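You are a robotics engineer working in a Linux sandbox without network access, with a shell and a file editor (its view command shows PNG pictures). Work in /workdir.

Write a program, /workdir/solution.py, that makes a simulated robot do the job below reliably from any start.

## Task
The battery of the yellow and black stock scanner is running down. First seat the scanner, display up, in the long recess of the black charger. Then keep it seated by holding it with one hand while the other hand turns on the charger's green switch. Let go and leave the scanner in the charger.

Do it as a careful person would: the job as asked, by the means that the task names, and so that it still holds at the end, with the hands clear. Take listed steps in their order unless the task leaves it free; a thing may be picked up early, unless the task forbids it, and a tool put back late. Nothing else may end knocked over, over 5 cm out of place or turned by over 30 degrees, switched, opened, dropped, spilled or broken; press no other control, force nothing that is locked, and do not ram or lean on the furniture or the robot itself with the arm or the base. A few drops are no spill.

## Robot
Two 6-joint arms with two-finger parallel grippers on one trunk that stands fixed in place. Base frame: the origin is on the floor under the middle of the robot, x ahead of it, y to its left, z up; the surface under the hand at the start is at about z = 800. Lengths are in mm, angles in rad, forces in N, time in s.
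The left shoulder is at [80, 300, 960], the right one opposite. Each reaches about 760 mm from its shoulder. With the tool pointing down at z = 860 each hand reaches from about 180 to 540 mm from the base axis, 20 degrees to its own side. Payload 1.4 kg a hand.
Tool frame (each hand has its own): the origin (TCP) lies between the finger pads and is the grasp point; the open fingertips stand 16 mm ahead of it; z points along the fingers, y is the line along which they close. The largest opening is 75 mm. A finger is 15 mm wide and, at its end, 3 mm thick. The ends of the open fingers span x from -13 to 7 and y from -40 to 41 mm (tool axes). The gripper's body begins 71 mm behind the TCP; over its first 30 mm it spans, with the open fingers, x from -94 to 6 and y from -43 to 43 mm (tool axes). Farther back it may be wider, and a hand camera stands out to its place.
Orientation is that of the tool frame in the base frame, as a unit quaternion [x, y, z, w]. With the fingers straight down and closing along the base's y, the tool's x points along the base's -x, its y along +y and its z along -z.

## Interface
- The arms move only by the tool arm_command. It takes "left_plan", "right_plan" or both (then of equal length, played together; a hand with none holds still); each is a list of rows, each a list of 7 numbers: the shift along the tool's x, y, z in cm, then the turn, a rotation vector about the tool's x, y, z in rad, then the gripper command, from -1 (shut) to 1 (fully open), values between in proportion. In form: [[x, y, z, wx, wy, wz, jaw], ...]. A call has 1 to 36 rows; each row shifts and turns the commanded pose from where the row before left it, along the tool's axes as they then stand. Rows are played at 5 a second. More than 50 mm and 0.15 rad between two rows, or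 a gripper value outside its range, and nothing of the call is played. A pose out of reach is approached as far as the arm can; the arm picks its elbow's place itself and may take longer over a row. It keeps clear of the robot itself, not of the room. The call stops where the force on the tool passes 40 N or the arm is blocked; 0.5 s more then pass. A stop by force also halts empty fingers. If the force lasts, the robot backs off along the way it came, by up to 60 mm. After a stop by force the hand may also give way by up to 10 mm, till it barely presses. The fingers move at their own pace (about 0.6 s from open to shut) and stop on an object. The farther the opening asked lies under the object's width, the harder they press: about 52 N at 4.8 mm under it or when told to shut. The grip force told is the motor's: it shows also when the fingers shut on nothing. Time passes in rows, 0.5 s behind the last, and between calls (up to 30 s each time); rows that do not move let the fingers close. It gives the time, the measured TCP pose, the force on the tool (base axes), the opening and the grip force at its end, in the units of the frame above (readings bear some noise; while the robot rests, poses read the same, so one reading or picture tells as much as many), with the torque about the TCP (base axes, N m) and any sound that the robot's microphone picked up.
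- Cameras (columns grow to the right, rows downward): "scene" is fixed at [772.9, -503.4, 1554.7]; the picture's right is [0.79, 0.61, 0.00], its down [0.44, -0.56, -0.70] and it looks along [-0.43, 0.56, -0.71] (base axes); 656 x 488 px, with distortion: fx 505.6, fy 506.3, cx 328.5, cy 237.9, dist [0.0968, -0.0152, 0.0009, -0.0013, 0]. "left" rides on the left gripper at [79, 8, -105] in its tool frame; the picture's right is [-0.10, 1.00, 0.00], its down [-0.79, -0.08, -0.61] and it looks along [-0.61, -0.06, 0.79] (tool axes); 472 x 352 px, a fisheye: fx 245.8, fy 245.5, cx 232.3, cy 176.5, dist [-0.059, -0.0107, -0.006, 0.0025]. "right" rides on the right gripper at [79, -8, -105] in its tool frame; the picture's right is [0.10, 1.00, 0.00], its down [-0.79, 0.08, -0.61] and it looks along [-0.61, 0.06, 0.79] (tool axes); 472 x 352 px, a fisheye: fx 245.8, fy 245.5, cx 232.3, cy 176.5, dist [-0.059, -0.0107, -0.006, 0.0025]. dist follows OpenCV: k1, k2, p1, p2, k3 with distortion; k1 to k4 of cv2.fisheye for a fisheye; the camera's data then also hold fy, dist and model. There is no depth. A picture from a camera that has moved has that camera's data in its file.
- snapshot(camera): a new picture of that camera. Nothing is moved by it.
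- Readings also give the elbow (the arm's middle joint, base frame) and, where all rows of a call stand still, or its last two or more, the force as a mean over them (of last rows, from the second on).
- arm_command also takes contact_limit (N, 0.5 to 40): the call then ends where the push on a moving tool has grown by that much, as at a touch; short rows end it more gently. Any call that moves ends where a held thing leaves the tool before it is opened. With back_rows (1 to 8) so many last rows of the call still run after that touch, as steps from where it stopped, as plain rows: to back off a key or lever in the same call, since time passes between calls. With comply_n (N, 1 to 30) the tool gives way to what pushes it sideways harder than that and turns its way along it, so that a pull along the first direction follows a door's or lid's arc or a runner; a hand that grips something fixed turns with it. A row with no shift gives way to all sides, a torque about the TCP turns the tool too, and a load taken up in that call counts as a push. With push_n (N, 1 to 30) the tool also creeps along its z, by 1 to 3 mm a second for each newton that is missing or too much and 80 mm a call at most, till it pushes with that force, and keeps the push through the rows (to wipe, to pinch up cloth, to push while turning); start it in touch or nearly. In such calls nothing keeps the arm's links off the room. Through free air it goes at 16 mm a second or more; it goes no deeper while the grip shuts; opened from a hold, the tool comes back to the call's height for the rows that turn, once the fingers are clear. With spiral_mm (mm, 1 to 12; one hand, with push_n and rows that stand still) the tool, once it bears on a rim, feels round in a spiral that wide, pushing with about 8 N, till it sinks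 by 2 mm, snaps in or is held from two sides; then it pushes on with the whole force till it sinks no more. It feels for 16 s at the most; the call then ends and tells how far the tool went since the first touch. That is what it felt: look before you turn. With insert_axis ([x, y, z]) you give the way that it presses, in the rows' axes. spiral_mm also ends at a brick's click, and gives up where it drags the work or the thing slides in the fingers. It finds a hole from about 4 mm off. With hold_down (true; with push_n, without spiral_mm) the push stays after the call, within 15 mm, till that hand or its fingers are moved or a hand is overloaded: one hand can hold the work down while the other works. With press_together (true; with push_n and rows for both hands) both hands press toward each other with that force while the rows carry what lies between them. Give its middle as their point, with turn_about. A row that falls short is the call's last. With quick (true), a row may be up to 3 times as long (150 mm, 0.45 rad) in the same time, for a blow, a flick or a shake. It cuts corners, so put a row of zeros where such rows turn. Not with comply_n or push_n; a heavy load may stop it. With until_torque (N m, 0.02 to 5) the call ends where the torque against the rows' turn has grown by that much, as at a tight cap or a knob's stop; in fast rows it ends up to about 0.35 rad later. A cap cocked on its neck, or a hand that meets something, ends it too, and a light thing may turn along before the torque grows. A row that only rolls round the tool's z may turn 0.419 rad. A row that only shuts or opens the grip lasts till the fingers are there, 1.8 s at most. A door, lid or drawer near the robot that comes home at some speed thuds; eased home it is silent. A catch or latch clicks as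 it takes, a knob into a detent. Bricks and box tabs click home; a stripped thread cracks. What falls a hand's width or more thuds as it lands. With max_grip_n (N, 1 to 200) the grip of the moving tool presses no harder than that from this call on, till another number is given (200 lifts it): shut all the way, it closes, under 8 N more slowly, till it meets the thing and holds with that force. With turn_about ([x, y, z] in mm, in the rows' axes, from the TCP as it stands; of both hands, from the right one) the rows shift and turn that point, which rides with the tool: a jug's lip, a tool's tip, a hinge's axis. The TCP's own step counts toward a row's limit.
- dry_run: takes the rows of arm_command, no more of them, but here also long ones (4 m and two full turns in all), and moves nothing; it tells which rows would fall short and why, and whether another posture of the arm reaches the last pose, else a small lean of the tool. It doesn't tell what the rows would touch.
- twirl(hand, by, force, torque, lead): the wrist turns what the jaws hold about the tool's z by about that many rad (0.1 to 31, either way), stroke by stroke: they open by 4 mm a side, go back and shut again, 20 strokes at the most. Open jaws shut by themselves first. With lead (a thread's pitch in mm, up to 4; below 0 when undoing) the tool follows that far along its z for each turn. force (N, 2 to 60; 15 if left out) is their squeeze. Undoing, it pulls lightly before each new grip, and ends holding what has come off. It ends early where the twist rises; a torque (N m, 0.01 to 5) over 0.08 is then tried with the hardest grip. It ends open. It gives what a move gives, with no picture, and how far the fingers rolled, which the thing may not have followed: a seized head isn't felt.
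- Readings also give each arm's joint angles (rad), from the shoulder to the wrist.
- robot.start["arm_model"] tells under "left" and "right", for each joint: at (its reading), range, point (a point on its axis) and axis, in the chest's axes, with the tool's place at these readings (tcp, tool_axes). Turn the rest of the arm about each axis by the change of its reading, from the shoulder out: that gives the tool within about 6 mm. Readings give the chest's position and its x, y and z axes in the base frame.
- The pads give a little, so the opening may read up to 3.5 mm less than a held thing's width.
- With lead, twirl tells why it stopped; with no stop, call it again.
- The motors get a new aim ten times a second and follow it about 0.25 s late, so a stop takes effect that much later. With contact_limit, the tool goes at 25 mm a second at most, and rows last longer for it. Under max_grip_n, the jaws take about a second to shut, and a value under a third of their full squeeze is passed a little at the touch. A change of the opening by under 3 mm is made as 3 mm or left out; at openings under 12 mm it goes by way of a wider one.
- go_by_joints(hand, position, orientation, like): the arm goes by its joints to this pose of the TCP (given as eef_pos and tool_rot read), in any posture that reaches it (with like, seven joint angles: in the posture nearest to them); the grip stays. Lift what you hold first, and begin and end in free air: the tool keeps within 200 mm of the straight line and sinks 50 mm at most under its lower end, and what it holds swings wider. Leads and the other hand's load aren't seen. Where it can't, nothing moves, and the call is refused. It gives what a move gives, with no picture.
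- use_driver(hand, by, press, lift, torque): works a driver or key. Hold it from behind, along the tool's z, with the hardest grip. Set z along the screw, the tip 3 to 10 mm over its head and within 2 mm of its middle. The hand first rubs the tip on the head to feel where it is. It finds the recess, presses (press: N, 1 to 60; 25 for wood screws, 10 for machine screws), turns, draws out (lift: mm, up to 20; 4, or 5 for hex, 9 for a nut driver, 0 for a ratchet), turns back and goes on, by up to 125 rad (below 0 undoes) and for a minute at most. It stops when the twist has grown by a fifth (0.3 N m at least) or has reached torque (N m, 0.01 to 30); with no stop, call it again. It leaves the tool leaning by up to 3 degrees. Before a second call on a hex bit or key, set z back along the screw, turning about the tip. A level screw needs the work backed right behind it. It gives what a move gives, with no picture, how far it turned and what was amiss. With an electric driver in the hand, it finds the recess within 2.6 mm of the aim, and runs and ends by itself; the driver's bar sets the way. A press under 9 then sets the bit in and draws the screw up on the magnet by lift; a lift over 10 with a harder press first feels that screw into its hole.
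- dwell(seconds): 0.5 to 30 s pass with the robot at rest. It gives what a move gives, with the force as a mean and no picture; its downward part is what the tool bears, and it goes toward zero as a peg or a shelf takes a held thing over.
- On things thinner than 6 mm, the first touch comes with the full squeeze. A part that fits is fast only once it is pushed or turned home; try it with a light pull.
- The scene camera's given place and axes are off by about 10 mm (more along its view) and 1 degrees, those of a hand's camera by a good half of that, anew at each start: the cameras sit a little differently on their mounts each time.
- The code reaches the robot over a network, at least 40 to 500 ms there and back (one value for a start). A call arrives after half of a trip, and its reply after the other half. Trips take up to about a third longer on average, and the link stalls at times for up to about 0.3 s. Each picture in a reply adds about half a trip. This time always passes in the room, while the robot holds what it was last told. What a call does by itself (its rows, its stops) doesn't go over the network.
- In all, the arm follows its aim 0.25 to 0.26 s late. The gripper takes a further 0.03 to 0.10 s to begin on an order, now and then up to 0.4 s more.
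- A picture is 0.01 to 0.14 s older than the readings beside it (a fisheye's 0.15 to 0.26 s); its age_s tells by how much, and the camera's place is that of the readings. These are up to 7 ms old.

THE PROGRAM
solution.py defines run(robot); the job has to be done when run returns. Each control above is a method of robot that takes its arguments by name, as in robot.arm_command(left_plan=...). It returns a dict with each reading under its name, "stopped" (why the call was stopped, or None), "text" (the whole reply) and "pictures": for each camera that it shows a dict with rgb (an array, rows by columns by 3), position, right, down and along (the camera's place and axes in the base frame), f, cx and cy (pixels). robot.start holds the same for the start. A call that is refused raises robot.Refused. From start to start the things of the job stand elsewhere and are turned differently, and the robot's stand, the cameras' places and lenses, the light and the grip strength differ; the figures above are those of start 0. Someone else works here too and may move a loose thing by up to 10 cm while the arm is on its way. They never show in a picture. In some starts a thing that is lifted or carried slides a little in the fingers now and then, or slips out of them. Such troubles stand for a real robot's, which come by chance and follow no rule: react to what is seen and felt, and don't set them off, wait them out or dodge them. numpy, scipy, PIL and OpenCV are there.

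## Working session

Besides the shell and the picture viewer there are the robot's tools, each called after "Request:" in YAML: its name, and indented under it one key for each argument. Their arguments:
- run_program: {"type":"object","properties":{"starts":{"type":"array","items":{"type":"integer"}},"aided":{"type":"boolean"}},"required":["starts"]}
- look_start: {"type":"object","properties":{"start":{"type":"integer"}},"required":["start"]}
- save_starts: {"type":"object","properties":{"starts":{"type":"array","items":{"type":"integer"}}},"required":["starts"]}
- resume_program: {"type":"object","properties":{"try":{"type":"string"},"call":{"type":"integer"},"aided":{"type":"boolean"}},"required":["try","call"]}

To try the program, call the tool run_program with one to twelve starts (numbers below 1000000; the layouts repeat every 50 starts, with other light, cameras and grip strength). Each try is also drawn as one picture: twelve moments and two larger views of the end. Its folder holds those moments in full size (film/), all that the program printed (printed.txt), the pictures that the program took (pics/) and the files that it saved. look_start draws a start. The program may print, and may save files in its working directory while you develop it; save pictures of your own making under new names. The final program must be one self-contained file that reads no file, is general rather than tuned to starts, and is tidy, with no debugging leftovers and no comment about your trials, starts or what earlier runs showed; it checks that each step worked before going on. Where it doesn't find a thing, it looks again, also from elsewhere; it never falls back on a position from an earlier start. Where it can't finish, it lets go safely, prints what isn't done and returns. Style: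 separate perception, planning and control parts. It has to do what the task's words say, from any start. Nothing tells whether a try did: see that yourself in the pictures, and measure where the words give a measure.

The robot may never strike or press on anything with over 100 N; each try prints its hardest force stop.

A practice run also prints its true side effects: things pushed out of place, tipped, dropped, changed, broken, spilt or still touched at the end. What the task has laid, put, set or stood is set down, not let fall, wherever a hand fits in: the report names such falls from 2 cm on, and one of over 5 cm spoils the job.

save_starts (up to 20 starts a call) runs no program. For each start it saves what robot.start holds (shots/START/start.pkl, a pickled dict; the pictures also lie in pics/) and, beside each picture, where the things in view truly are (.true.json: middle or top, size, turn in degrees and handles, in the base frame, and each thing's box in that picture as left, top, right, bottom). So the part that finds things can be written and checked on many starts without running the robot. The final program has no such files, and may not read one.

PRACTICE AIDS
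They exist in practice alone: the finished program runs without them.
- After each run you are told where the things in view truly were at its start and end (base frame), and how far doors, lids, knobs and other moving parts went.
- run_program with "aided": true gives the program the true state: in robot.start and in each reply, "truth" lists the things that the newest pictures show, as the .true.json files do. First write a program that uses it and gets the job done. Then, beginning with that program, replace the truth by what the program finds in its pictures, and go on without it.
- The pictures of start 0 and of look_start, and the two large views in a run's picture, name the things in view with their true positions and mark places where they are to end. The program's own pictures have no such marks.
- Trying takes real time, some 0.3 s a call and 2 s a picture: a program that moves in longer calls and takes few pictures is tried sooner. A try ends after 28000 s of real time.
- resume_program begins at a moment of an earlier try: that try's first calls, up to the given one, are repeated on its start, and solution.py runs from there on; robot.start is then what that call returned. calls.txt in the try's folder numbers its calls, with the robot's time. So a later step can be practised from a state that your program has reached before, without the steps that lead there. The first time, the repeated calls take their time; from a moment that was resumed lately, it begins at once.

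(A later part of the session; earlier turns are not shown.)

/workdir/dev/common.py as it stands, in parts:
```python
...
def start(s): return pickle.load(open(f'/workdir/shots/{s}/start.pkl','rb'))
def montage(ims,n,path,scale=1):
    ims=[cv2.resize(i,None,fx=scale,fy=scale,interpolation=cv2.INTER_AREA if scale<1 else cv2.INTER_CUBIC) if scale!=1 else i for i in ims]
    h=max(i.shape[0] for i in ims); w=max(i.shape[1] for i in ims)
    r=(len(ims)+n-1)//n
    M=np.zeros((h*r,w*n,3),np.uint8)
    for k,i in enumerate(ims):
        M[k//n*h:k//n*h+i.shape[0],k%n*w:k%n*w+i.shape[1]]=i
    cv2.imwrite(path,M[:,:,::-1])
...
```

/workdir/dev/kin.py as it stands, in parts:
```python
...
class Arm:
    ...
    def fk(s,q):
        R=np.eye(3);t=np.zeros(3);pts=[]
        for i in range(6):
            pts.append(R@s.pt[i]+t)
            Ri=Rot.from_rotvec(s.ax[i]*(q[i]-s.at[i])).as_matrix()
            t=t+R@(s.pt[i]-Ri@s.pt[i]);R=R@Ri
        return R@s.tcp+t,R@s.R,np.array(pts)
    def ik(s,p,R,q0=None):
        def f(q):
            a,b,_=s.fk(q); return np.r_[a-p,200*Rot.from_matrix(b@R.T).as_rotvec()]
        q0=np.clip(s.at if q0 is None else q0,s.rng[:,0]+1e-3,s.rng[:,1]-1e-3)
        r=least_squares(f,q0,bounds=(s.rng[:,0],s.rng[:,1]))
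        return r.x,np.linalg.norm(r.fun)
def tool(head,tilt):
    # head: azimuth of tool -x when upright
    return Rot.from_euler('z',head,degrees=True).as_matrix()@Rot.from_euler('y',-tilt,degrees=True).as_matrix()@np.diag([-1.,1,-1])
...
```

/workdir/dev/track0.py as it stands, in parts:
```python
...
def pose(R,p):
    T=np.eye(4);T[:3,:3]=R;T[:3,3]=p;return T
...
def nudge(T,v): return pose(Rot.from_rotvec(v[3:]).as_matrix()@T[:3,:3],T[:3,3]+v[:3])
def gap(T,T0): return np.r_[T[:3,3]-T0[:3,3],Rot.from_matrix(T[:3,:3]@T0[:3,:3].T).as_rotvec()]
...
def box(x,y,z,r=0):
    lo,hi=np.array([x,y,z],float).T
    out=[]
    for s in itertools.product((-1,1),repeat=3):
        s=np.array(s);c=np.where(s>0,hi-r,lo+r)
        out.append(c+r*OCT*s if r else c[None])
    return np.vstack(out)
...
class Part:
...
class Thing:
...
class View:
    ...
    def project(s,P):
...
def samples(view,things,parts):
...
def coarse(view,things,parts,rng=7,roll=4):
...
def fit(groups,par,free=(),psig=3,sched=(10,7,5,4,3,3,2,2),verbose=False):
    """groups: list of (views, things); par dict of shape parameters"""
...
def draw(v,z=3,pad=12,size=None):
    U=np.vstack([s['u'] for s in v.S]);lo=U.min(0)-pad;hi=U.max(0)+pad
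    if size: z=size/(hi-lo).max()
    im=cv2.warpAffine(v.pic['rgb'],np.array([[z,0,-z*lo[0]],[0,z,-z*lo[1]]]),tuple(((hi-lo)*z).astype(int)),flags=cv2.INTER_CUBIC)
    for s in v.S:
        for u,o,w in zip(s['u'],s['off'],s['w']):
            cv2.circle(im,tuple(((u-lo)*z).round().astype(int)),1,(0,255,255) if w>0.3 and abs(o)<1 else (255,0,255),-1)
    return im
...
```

View /workdir/view/a.png

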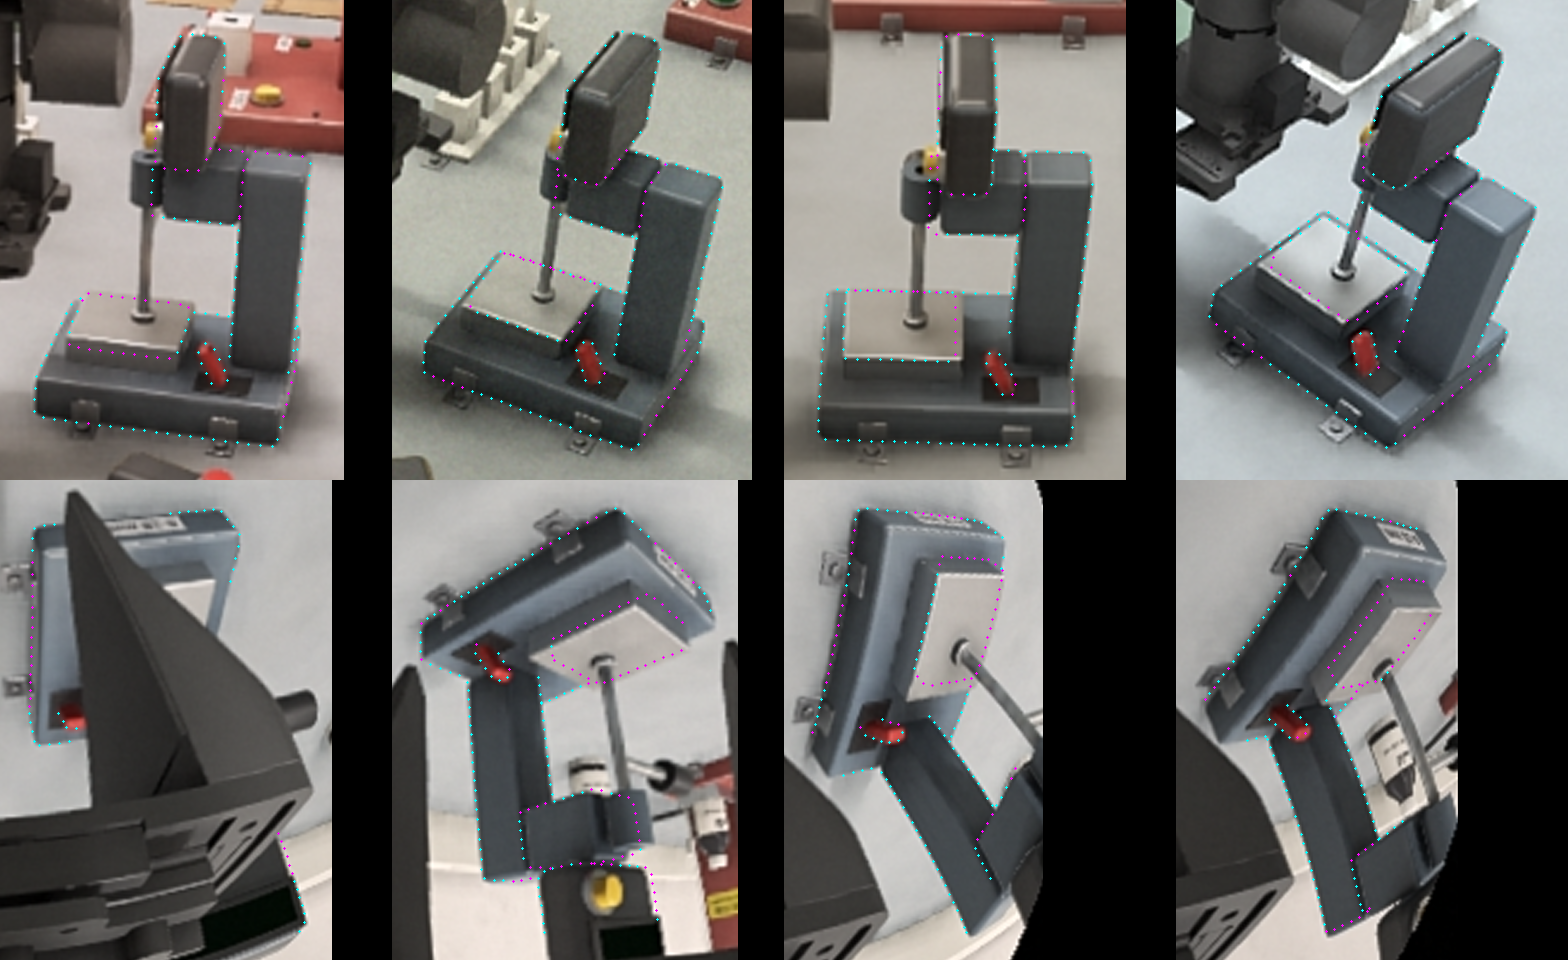

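```bash
cd /workdir/dev; cat > cal4.py <<'E'
from common import *
from track0 import *
import functools
D=np.radians
P=dict(xt=7,zt=16,t0=2.5,xb0=-8,xn=7,zn=-12,tn=5.7,xb1=-16,xs=7,zs=-50,ts=23,xb2=-45,yi=1.5,zb=-60,tb=23.3,cz0=-62,cz1=-67,cy0=-35,cx=5,rx=3,ry=42,rz0=-70,rz1=-77,y0=0,y1=0)
def build(op,m):
    def f(p):
        out=[]
        for s in(-1,1):
            def V(v): return np.array([[x,m*s*(op/2+y),z] for x,y,z in v],float)
            neck=[(p['xn'],p['y1'],p['zn']),(p['xn'],p['tn'],p['zn']),(p['xb1'],p['y1'],p['zn']),(p['xb1'],p['tn'],p['zn'])]
            out.append(Part(V([(x,y,p['zt']) for x in(p['xt'],p['xb0']) for y in(p['y0'],p['t0'])]+[(x,y,z-0) for x,y,z in neck]),'dark'))
            out.append(Part(V(neck+[(p['xs'],p['ts'],p['zs']),(p['xs'],p['tb'],p['zb']),(p['xs'],p['yi'],p['zb']),(p['xb2'],p['yi'],p['zs']),(p['xb2'],p['ts'],p['zs']),(p['xb2'],p['yi'],p['zb']),(p['xb2'],p['tb'],p['zb'])]),'dark'))
            if s>0: out.append(Part(V(box((-20,p['cx']),(p['cy0'],p['tb']),(p['cz1'],p['cz0']))),'dark'))
        out.append(Part(box((-8,p['rx']),(-p['ry'],p['ry']),(p['rz1'],p['rz0'])),'dark'))
        out.append(Part(box((-90,0),(-42,42),(-90,-72))))
        return out
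    return f
B=functools.lru_cache(None)(build)
def toolview(pic,r,h):
    v=View(pic,[3,3,3]+[D(.4)]*3);m=1 if h=='left' else -1
    R=np.array([[-.0985*m,.995,0],[-.788,-.078*m,-.611],[-.609,-.060*m,.791]]).T
    v.T=pose(Rot.from_matrix(R).as_matrix(),[79.3,8*m,-104.4]);v.T0=v.T.copy();return v,m
G=[]
for s in range(0,50):
    S=start(s)
    for h in('left','right'):
        v,m=toolview(S['pictures'][h],S,h);G.append(([v],[Thing(B(75,m),np.eye(4),[1e-3]*3+[1e-6]*3)]))
L=pickle.load(open('../runs/005_start9/log.pkl','rb'));X=[]
for i,h,op in((27,'left',75),(30,'left',34),(42,'left',0),(35,'right',75),(38,'right',0)):
    v,m=toolview(L[i]['pictures'][h],None,h);X.append(([v],[Thing(B(op,m),np.eye(4),[1e-3]*3+[1e-6]*3)]))
for vs,th in G+X: coarse(vs[0],th,[t.build(P) for t in th],4,0)
free=[k for k in P if k not in('zt',)]
fit(G+X,P,sched=(10,7));sd=fit(G+X,P,free,psig=2,sched=(7,5,4,4,3,3,2,2),verbose=True)
print({k:(round(float(P[k]),1),round(float(x),2)) for k,x in zip(free,sd)})
g=np.array([gap(v[0].T,v[0].T0) for v,_ in G]);g[:,3:]*=57.3
for k in(0,1): print(g[k::2].mean(0).round(2),g[k::2].std(0).round(2),abs(g[k::2]).max(0).round(1))
for v,_ in X: g=gap(v[0].T,v[0].T0);g[3:]*=57.3;print(g.round(2))
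montage([draw(v[0],size=620) for v,_ in X+G[:1]],3,'../view/a.png')
E
time python3 cal4.py
```

```text
7 1.442
5 0.828
4 0.603
4 0.545
3 0.412
3 0.373
2 0.28
2 0.258
{'xt': (6.7, 0.27), 't0': (2.2, 0.1), 'xb0': (-5.9, 0.34), 'xn': (7.2, 0.26), 'zn': (-11.4, 0.31), 'tn': (6.7, 0.13), 'xb1': (-8.8, 0.37), 'xs': (8.3, 0.19), 'zs': (-53.0, 0.29), 'ts': (22.6, 0.18), 'xb2': (-47.6, 0.84), 'yi': (0.4, 0.21), 'zb': (-60.4, 0.25), 'tb': (22.6, 0.15), 'cz0': (-61.7, 0.25), 'cz1': (-66.4, 0.25), 'cy0': (-35.1, 0.05), 'cx': (6.4, 0.17), 'rx': (4.9, 0.39), 'ry': (40.6, 0.2), 'rz0': (-70.6, 0.27), 'rz1': (-77.1, 0.27), 'y0': (-0.4, 0.08), 'y1': (-2.6, 0.11)}
[-0.45 -0.55  0.25  0.05 -0.04 -0.01] [2.93 2.77 2.18 0.39 0.24 0.28] [7.5 8.2 5.9 1.1 0.7 0.7]
[ 0.3   0.23 -0.01 -0.    0.04 -0.04] [2.68 3.68 2.61 0.33 0.3  0.27] [ 7.4 10.3  5.7  0.8  1.   0.5]
[ 0.9  -1.49 -0.4   0.6  -0.3  -0.06]
[-0.51 -1.99  1.54  0.42  0.14 -0.19]
[ 1.69 -1.89 -0.09 -0.    0.57 -0.02]
[ 4.26  0.45 -3.17 -0.27 -0.4   0.14]
[-2.31  1.9  -1.33  0.5  -0.08 -0.22]
real	0m13.681s
user	0m12.868s
sys	0m0.953s
```

View /workdir/view/a.png

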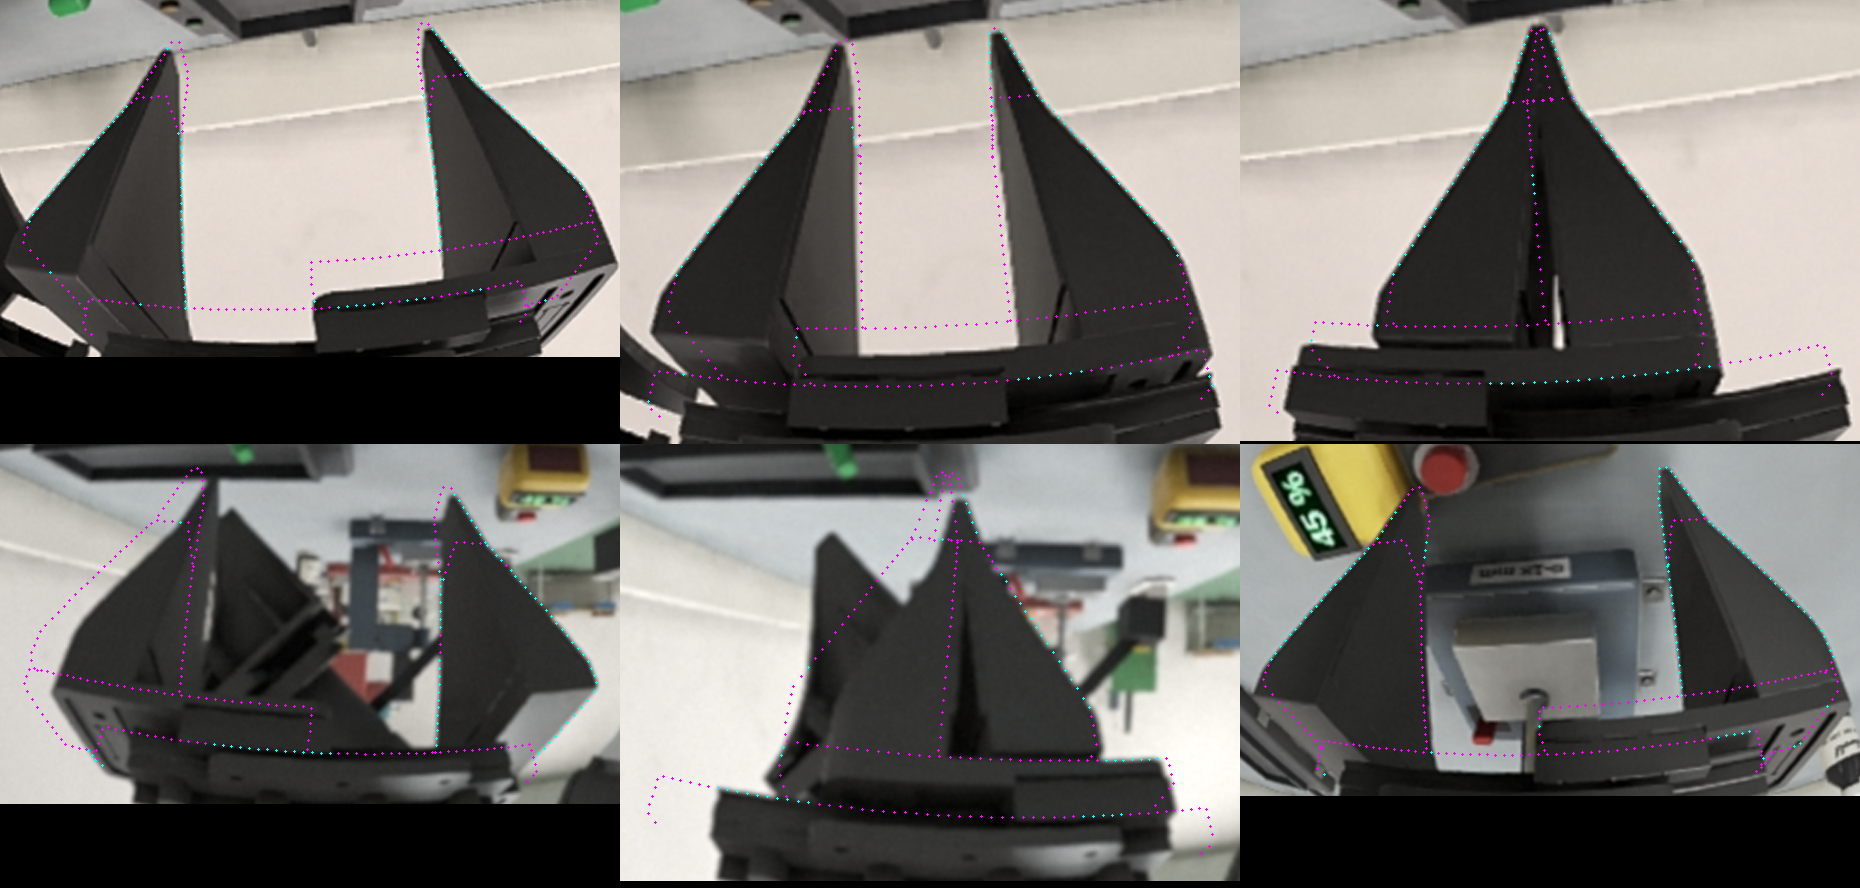

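```bash
cd /workdir/dev; cat >> track0.py <<'E'
def coarse6(view,things,parts,sig,pivot=None,N=2500):
    rng=np.random.default_rng(0);sig=np.array(sig,float);mean=np.zeros(6);cov=np.diag(sig**2)
    S=samples(view,things,parts);c=view.T[:3,3].copy();T=view.T.copy()
    X=np.vstack([s['X'] for s in S]);u=view.project(X);J=[]
    for k in range(6):
        e=np.eye(6)[k]*(0.5 if k<3 else 0.005);view.T=nudge(T,e);J.append((view.project(X)-u)/e[k])
    J=np.array(J)
    for blur in(6,4,3,2):
        G={}
        for k in {s['ch'] for s in S}:
            b=cv2.GaussianBlur(view.ch[k],(0,0),blur);G[k]=(cv2.Sobel(b,-1,1,0)/8*blur,cv2.Sobel(b,-1,0,1)/8*blur)
        H=rng.multivariate_normal(mean,cov,N);sc=-0.5*((H/sig)**2).sum(1);k=0
        for s in S:
            m=len(s['X']);U=(s['u']+np.einsum('hk,knd->hnd',H,J[:,k:k+m])).round().astype(int);k+=m;gx,gy=G[s['ch']]
            x=U[...,0].clip(0,gx.shape[1]-1);y=U[...,1].clip(0,gx.shape[0]-1)
            sc=sc+np.tanh(-(gx[y,x]*s['nn'][:,0]+gy[y,x]*s['nn'][:,1])/25).sum(1)
        E=H[np.argsort(-sc)[:40]];mean=E.mean(0);cov=np.cov(E.T)*1.5
    view.T=nudge(T,E[:5].mean(0))
E
sed -i 's/coarse(vs\[0\],th,\[t.build(P) for t in th\],4,0)/coarse6(vs[0],th,[t.build(P) for t in th],[5,5,5,.01,.01,.01])/; s/v=View(pic,\[3,3,3\]+\[D(.4)\]\*3)/v=View(pic,[4,4,4]+[D(.5)]*3)/' cal4.py; time python3 cal4.py
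```

```text
7 1.384
5 0.498
4 0.307
4 0.254
3 0.21
3 0.189
2 0.168
2 0.157
{'xt': (7.7, 0.27), 't0': (2.4, 0.09), 'xb0': (-4.0, 0.3), 'xn': (6.8, 0.26), 'zn': (-7.9, 0.24), 'tn': (7.2, 0.12), 'xb1': (-21.2, 0.31), 'xs': (8.6, 0.2), 'zs': (-49.2, 0.25), 'ts': (22.0, 0.14), 'xb2': (-63.6, 0.6), 'yi': (3.3, 0.14), 'zb': (-61.7, 0.23), 'tb': (22.1, 0.14), 'cz0': (-62.4, 0.23), 'cz1': (-66.9, 0.24), 'cy0': (-35.0, 0.04), 'cx': (8.6, 0.2), 'rx': (1.4, 0.26), 'ry': (42.6, 0.13), 'rz0': (-68.9, 0.24), 'rz1': (-76.9, 0.26), 'y0': (-0.4, 0.08), 'y1': (-0.6, 0.09)}
[ 0.27 -0.19  2.2   0.04 -0.06 -0.02] [4.62 3.14 5.87 0.32 0.25 0.31] [ 9.4  9.8 14.2  0.9  0.6  0.8]
[ 1.92 -0.69  0.52 -0.12  0.01 -0.14] [4.39 3.5  4.97 0.33 0.25 0.28] [11.7  8.8 13.1  0.9  0.6  0.8]
[-0.56 -1.93  7.    0.19 -0.25 -0.11]
[-2.01 -2.83  6.67 -0.11  0.47 -0.35]
[-0.48 -1.96  4.9   0.12  1.09 -0.08]
[ 9.55 -4.4  -6.28 -0.6  -0.01  0.12]
[ 1.079e+01 -3.970e+00 -7.230e+00  1.900e-01  0.000e+00 -1.000e-02]
real	0m20.237s
user	0m18.040s
sys	0m2.388s
```

View /workdir/view/a.png

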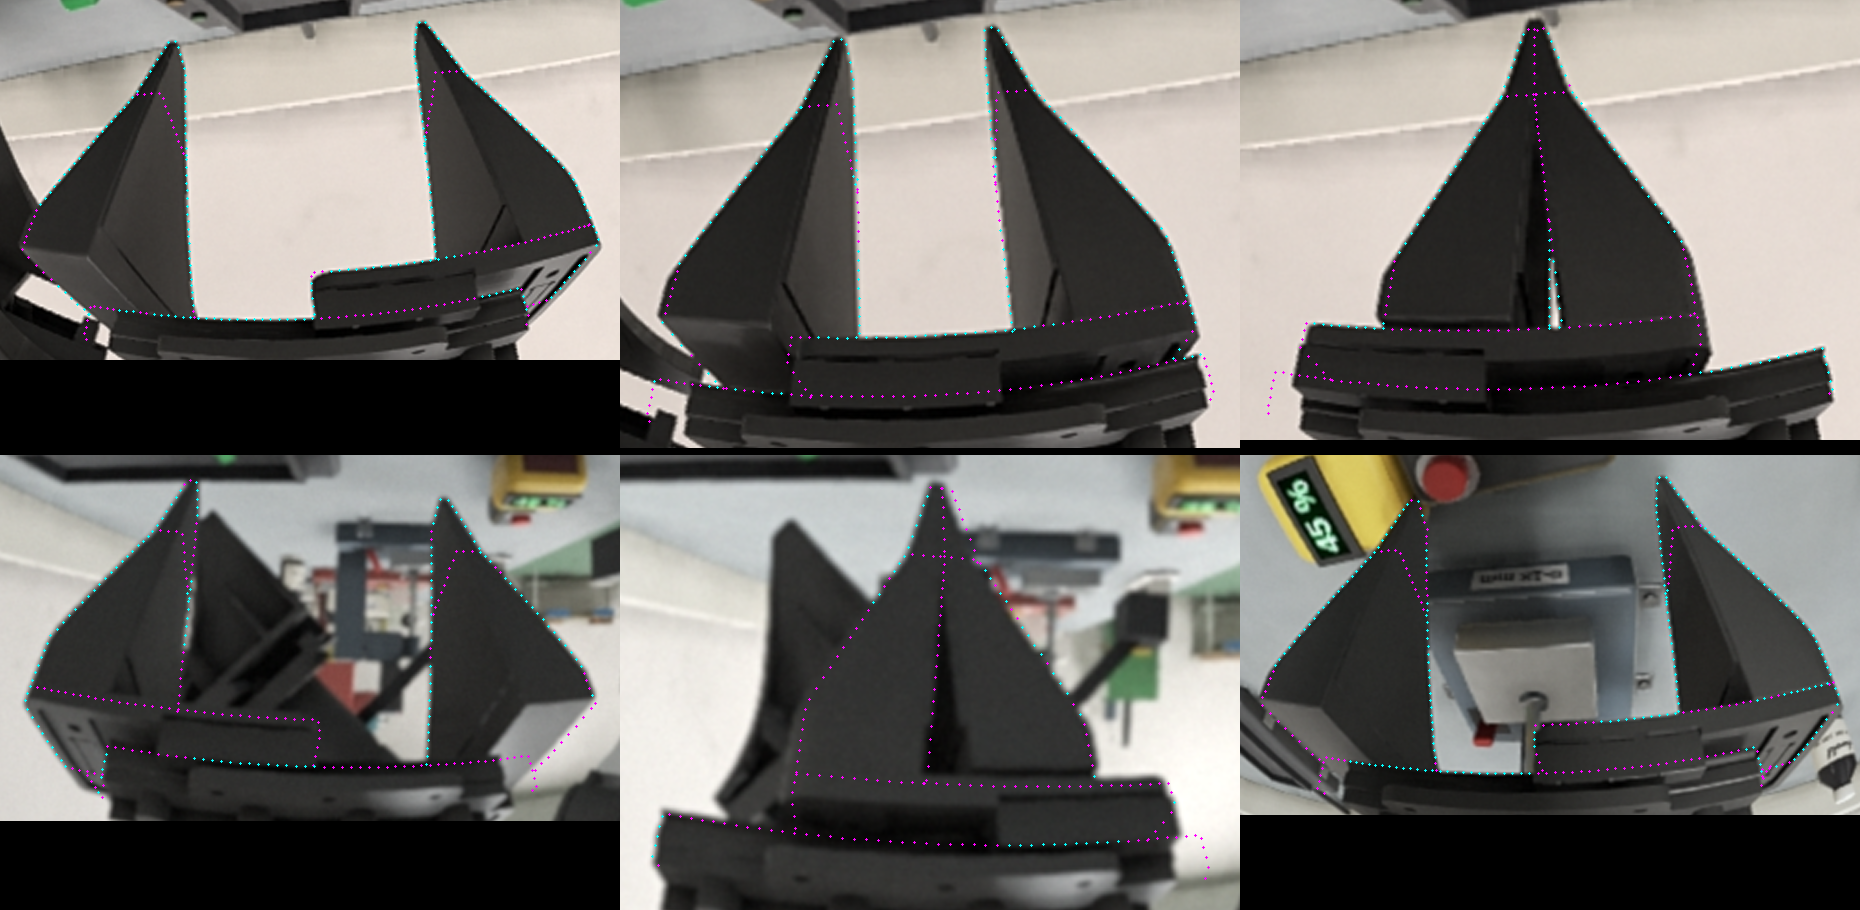

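```bash
cd /workdir/dev; python3 - <<'E'
s=open('cal4.py').read()
s=s.replace("P=dict(xt=7,zt=16,t0=2.5,xb0=-8,xn=7,zn=-12,tn=5.7,xb1=-16,xs=7,zs=-50,ts=23,xb2=-45,yi=1.5,zb=-60,tb=23.3,cz0=-62,cz1=-67,cy0=-35,cx=5,rx=3,ry=42,rz0=-70,rz1=-77,y0=0,y1=0)",
"P=dict(xt=7,zt=16,t0=2.4,xb0=-6,xn=7,zn=-10,tn=7,xb1=-21,xs=7,zs=-51,ts=22.5,xb2=-60,yi=3,zb=-63,tb=22.5,cz0=-64,cz1=-68,cy0=-35,cx=7,rx=3,ry0=-36,ry=41,rz0=-71,rz1=-78,y0=0,y1=0)")
s=s.replace("Part(box((-8,p['rx']),(-p['ry'],p['ry']),(p['rz1'],p['rz0'])),'dark')","Part(box((-8,p['rx']),(p['ry0'],p['ry']),(p['rz1'],p['rz0']))*[1,m,1],'dark')")
s=s.replace("box((-90,0),(-42,42),(-90,-72))","box((-90,0),(-36,36),(-90,-73))")
s=s.replace("k not in('zt',)","k not in('zt','xt','xn','xs','y0','y1','cx')")
s=s.replace("fit(G+X,P,sched=(10,7));sd=fit(G+X,P,free,psig=2,sched=(7,5,4,4,3,3,2,2),verbose=True)","fit(G+X,P,sched=(10,7));sd=fit(G+X*6,P,free,psig=2,sched=(),verbose=True);sd=fit(G+X,P,free,psig=3,sched=(7,7,5,5,5,4,4,4,3,3,3,2,2,2),verbose=False)").replace("sd=fit(G+X*6,P,free,psig=2,sched=(),verbose=True);","")
open('cal4.py','w').write(s)
E
time python3 cal4.py; python3 -c "
from common import *
im=cv2.imread('../view/a.png');cv2.imwrite('../view/a.png',cv2.resize(im,None,fx=.7,fy=.7,interpolation=cv2.INTER_AREA))"
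```

```text
{'t0': (2.9, 0.04), 'xb0': (-4.8, 0.13), 'zn': (-8.7, 0.1), 'tn': (6.9, 0.05), 'xb1': (-23.6, 0.11), 'zs': (-49.0, 0.11), 'ts': (23.3, 0.06), 'xb2': (-65.8, 0.61), 'yi': (4.0, 0.15), 'zb': (-62.5, 0.06), 'tb': (23.3, 0.06), 'cz0': (-62.8, 0.06), 'cz1': (-67.4, 0.06), 'cy0': (-35.0, 0.04), 'rx': (-0.6, 0.15), 'ry0': (-37.3, 0.1), 'ry': (43.5, 0.08), 'rz0': (-69.4, 0.08), 'rz1': (-77.4, 0.06)}
[ 0.18 -0.25  0.81  0.02  0.04 -0.08] [4.75 3.32 5.98 0.32 0.24 0.3 ] [ 9.7 10.4 13.   0.9  0.5  0.9]
[ 1.87 -0.73  0.12 -0.11 -0.07 -0.12] [4.66 3.69 5.13 0.33 0.31 0.27] [11.9  9.3 11.9  1.   0.6  0.7]
[-0.68 -2.08  5.69  0.14 -0.13 -0.19]
[-1.09 -2.7   5.49 -0.02  0.14 -0.4 ]
[ 0.76 -0.96  3.74  0.22  0.79  0.44]
[ 9.75 -4.36 -7.82 -0.52  0.    0.16]
[10.82 -4.18 -9.16 -0.21  0.47  0.13]
real	0m23.738s
user	0m22.097s
sys	0m1.844s
```

View /workdir/view/a.png

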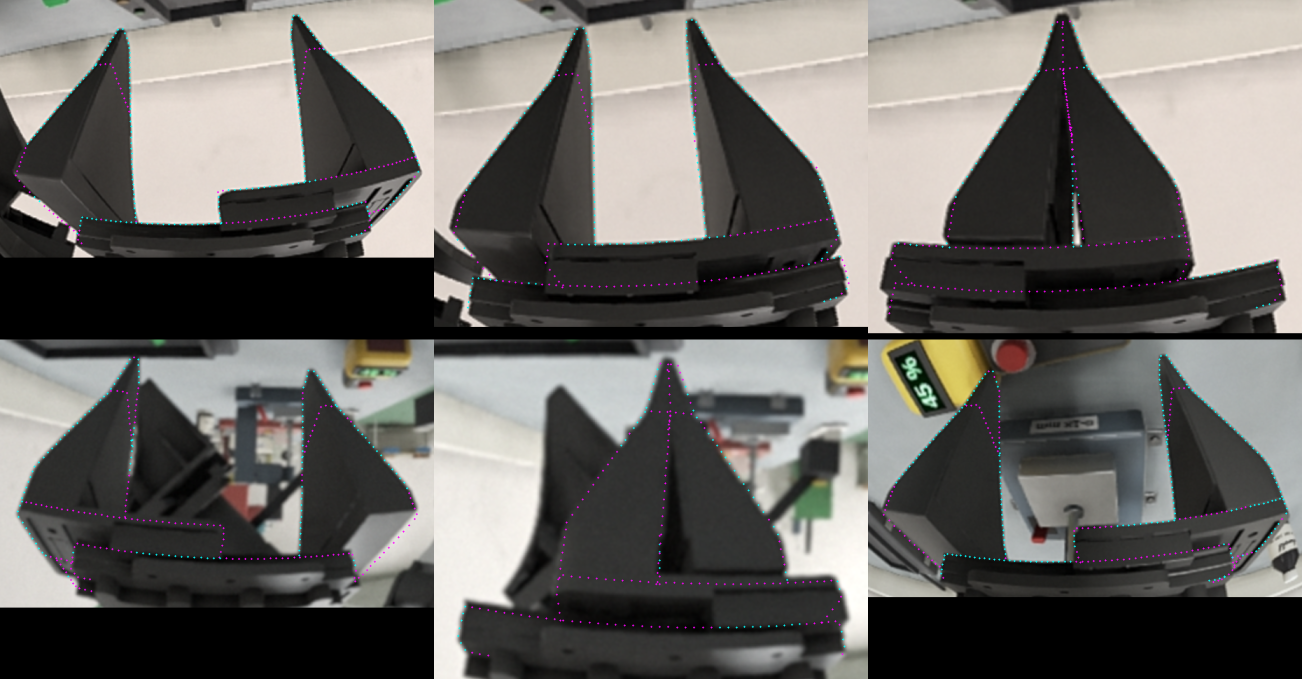

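```bash
cd /workdir/dev; cat > t1.py <<'E'
from common import *
from kin import *
from scipy.optimize import least_squares
def back(cam,u,z): return least_squares(lambda p:project(cam,[*p,z])[0]-u,[200.,0]).x.round()
c=start(9)['pictures']['scene'];print([back(c,u,z) for u,z in(((291,149),900),((291,149),919),((408,128),919),((293,178),860),((262,168),800))])
c=start(7)['pictures']['scene'];print([back(c,u,z) for u,z in(((160,127),900),((160,127),919),((100,310),919),((171,245),800))])
def tri(obs): return least_squares(lambda p:np.concatenate([project(start(s)['pictures']['scene'],p)[0]-u for s,u in obs]),[200.,0,900]).x.round()
print('chest right front top',tri([(9,(291,149)),(10,(378,126)),(12,(296,86)),(2,(403,123)),(13,(216,74))]),'left',tri([(0,(367,115)),(3,(290,163)),(5,(321,102)),(7,(160,127)),(8,(296,101))]))
L=pickle.load(open('../runs/005_start9/log.pkl','rb'))
for h in('left','right'):
    A=Arm(L[0],h)
    for r in L[1::6]:
        if h+'_eef_pos' in r:
            p,R,_=A.fk(np.array(r[h+'_joint angles'])[[0,1,3,4,5,6]]);print(h,(p-r[h+'_eef_pos']).round(1),np.degrees((Rot.from_matrix(R)*Rot.from_quat(r[h+'_tool_rot']).inv()).magnitude()).round(2),end=' | ')
print()
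A=Arm(L[0],'right')
for hd,t,ro in((50,50,90),(45,50,90),(40,50,80),(50,50,70),(55,50,70),(45,45,70)):
    R=tool(hd,t)@Rot.from_euler('z',ro,degrees=True).as_matrix()
    print(hd,t,ro,'x',R[:,0].round(2))
    for c in((688,50),(638,50),(688,-50),(638,-100)):
        print('   ',c,[ (lambda q,e:(q[2:].round(2).tolist(),round(e)))(*A.ik(np.array([c[0]-53+dx,c[1]-60,856.]),R)) for dx in(-45,10)])
E
python3 t1.py
```

```text
[array([ 230., -363.]), array([ 251., -330.]), array([  26., -277.]), array([ 247., -332.]), array([ 215., -500.])]
[array([161., 400.]), array([169., 376.]), array([162.,  -5.]), array([194., 215.])]
chest right front top [ 138. -479.  845.] left [125. 489. 817.]
left [0.1 0.1 0.1] 0.01 | left [-0.1 -0.5  0.2] 0.04 | left [ 0.4 -0.   0.4] 0.09 | left [ 0.3  0.3 -0.1] 0.12 | left [-0.2 -0.1  0.1] 0.09 | left [-0.2  0.   0.1] 0.11 | left [-0.2  0.  -0.1] 0.17 | right [-0.2  0.1 -0.2] 0.13 | right [-0.2  0.1 -0.2] 0.13 | right [-0.2  0.  -0.2] 0.13 | right [-0.2  0.  -0.2] 0.13 | right [ 0.   0.1 -0.2] 0.2 | right [ 0.4 -0.1  0.2] 0.15 | right [ 0.3 -0.2  0.2] 0.16 | 
50 50 90 x [-0.77  0.64 -0.  ]
    (688, 50) [([1.34, 0.09, 1.16, 1.2], 0), ([0.85, 0.34, 1.14, 1.18], 0)]
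    (638, 50) [([1.66, -0.06, 1.19, 1.23], 0), ([1.31, 0.11, 1.16, 1.2], 0)]
    (688, -50) [([1.47, 0.12, 1.03, 1.04], 0), ([1.04, 0.33, 1.02, 1.03], 0)]
    (638, -100) [([1.78, 0.03, 0.96, 0.95], 0), ([1.44, 0.19, 0.96, 0.95], 0)]
45 50 90 x [-0.71  0.71 -0.  ]
    (688, 50) [([1.42, 0.03, 1.24, 1.28], 0), ([0.98, 0.25, 1.21, 1.25], 0)]
    (638, 50) [([1.71, -0.12, 1.27, 1.3], 0), ([1.38, 0.05, 1.24, 1.27], 0)]
    (688, -50) [([1.55, 0.03, 1.1, 1.12], 0), ([1.16, 0.23, 1.09, 1.11], 0)]
    (638, -100) [([1.85, -0.06, 1.03, 1.04], 0), ([1.53, 0.09, 1.02, 1.03], 0)]
40 50 80 x [-0.72  0.68 -0.13]
    (688, 50) [([1.44, 0.0, 1.32, 1.18], 0), ([1.02, 0.21, 1.29, 1.15], 0)]
    (638, 50) [([1.73, -0.13, 1.35, 1.21], 0), ([1.41, 0.02, 1.32, 1.18], 0)]
    (688, -50) [([1.6, -0.01, 1.17, 1.04], 0), ([1.21, 0.17, 1.16, 1.02], 0)]
    (638, -100) [([1.9, -0.11, 1.1, 0.96], 0), ([1.59, 0.03, 1.1, 0.95], 0)]
50 50 70 x [-0.86  0.44 -0.26]
    (688, 50) [([1.28, 0.15, 1.17, 0.86], 0), ([0.74, 0.42, 1.15, 0.84], 0)]
    (638, 50) [([1.6, -0.01, 1.2, 0.89], 0), ([1.24, 0.16, 1.17, 0.86], 0)]
    (688, -50) [([1.43, 0.16, 1.04, 0.71], 0), ([0.97, 0.38, 1.03, 0.69], 0)]
    (638, -100) [([1.75, 0.07, 0.98, 0.62], 0), ([1.41, 0.22, 0.97, 0.61], 0)]
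55 50 70 x [-0.9   0.36 -0.26]
    (688, 50) [([1.2, 0.22, 1.1, 0.78], 0), ([0.53, 0.56, 1.08, 0.76], 0)]
    (638, 50) [([1.54, 0.05, 1.13, 0.81], 0), ([1.16, 0.24, 1.1, 0.78], 0)]
    (688, -50) [([1.34, 0.25, 0.98, 0.62], 0), ([0.82, 0.51, 0.97, 0.61], 0)]
    (638, -100) [([1.67, 0.16, 0.92, 0.53], 0), ([1.31, 0.33, 0.92, 0.52], 0)]
45 45 70 x [-0.84  0.49 -0.24]
    (688, 50) [([1.23, 0.26, 1.28, 0.92], 0), ([0.63, 0.56, 1.26, 0.89], 0)]
    (638, 50) [([1.55, 0.1, 1.3, 0.95], 0), ([1.19, 0.28, 1.28, 0.91], 0)]
    (688, -50) [([1.4, 0.24, 1.15, 0.76], 0), ([0.93, 0.47, 1.14, 0.75], 0)]
    (638, -100) [([1.73, 0.13, 1.1, 0.68], 0), ([1.39, 0.29, 1.09, 0.67], 0)]
```

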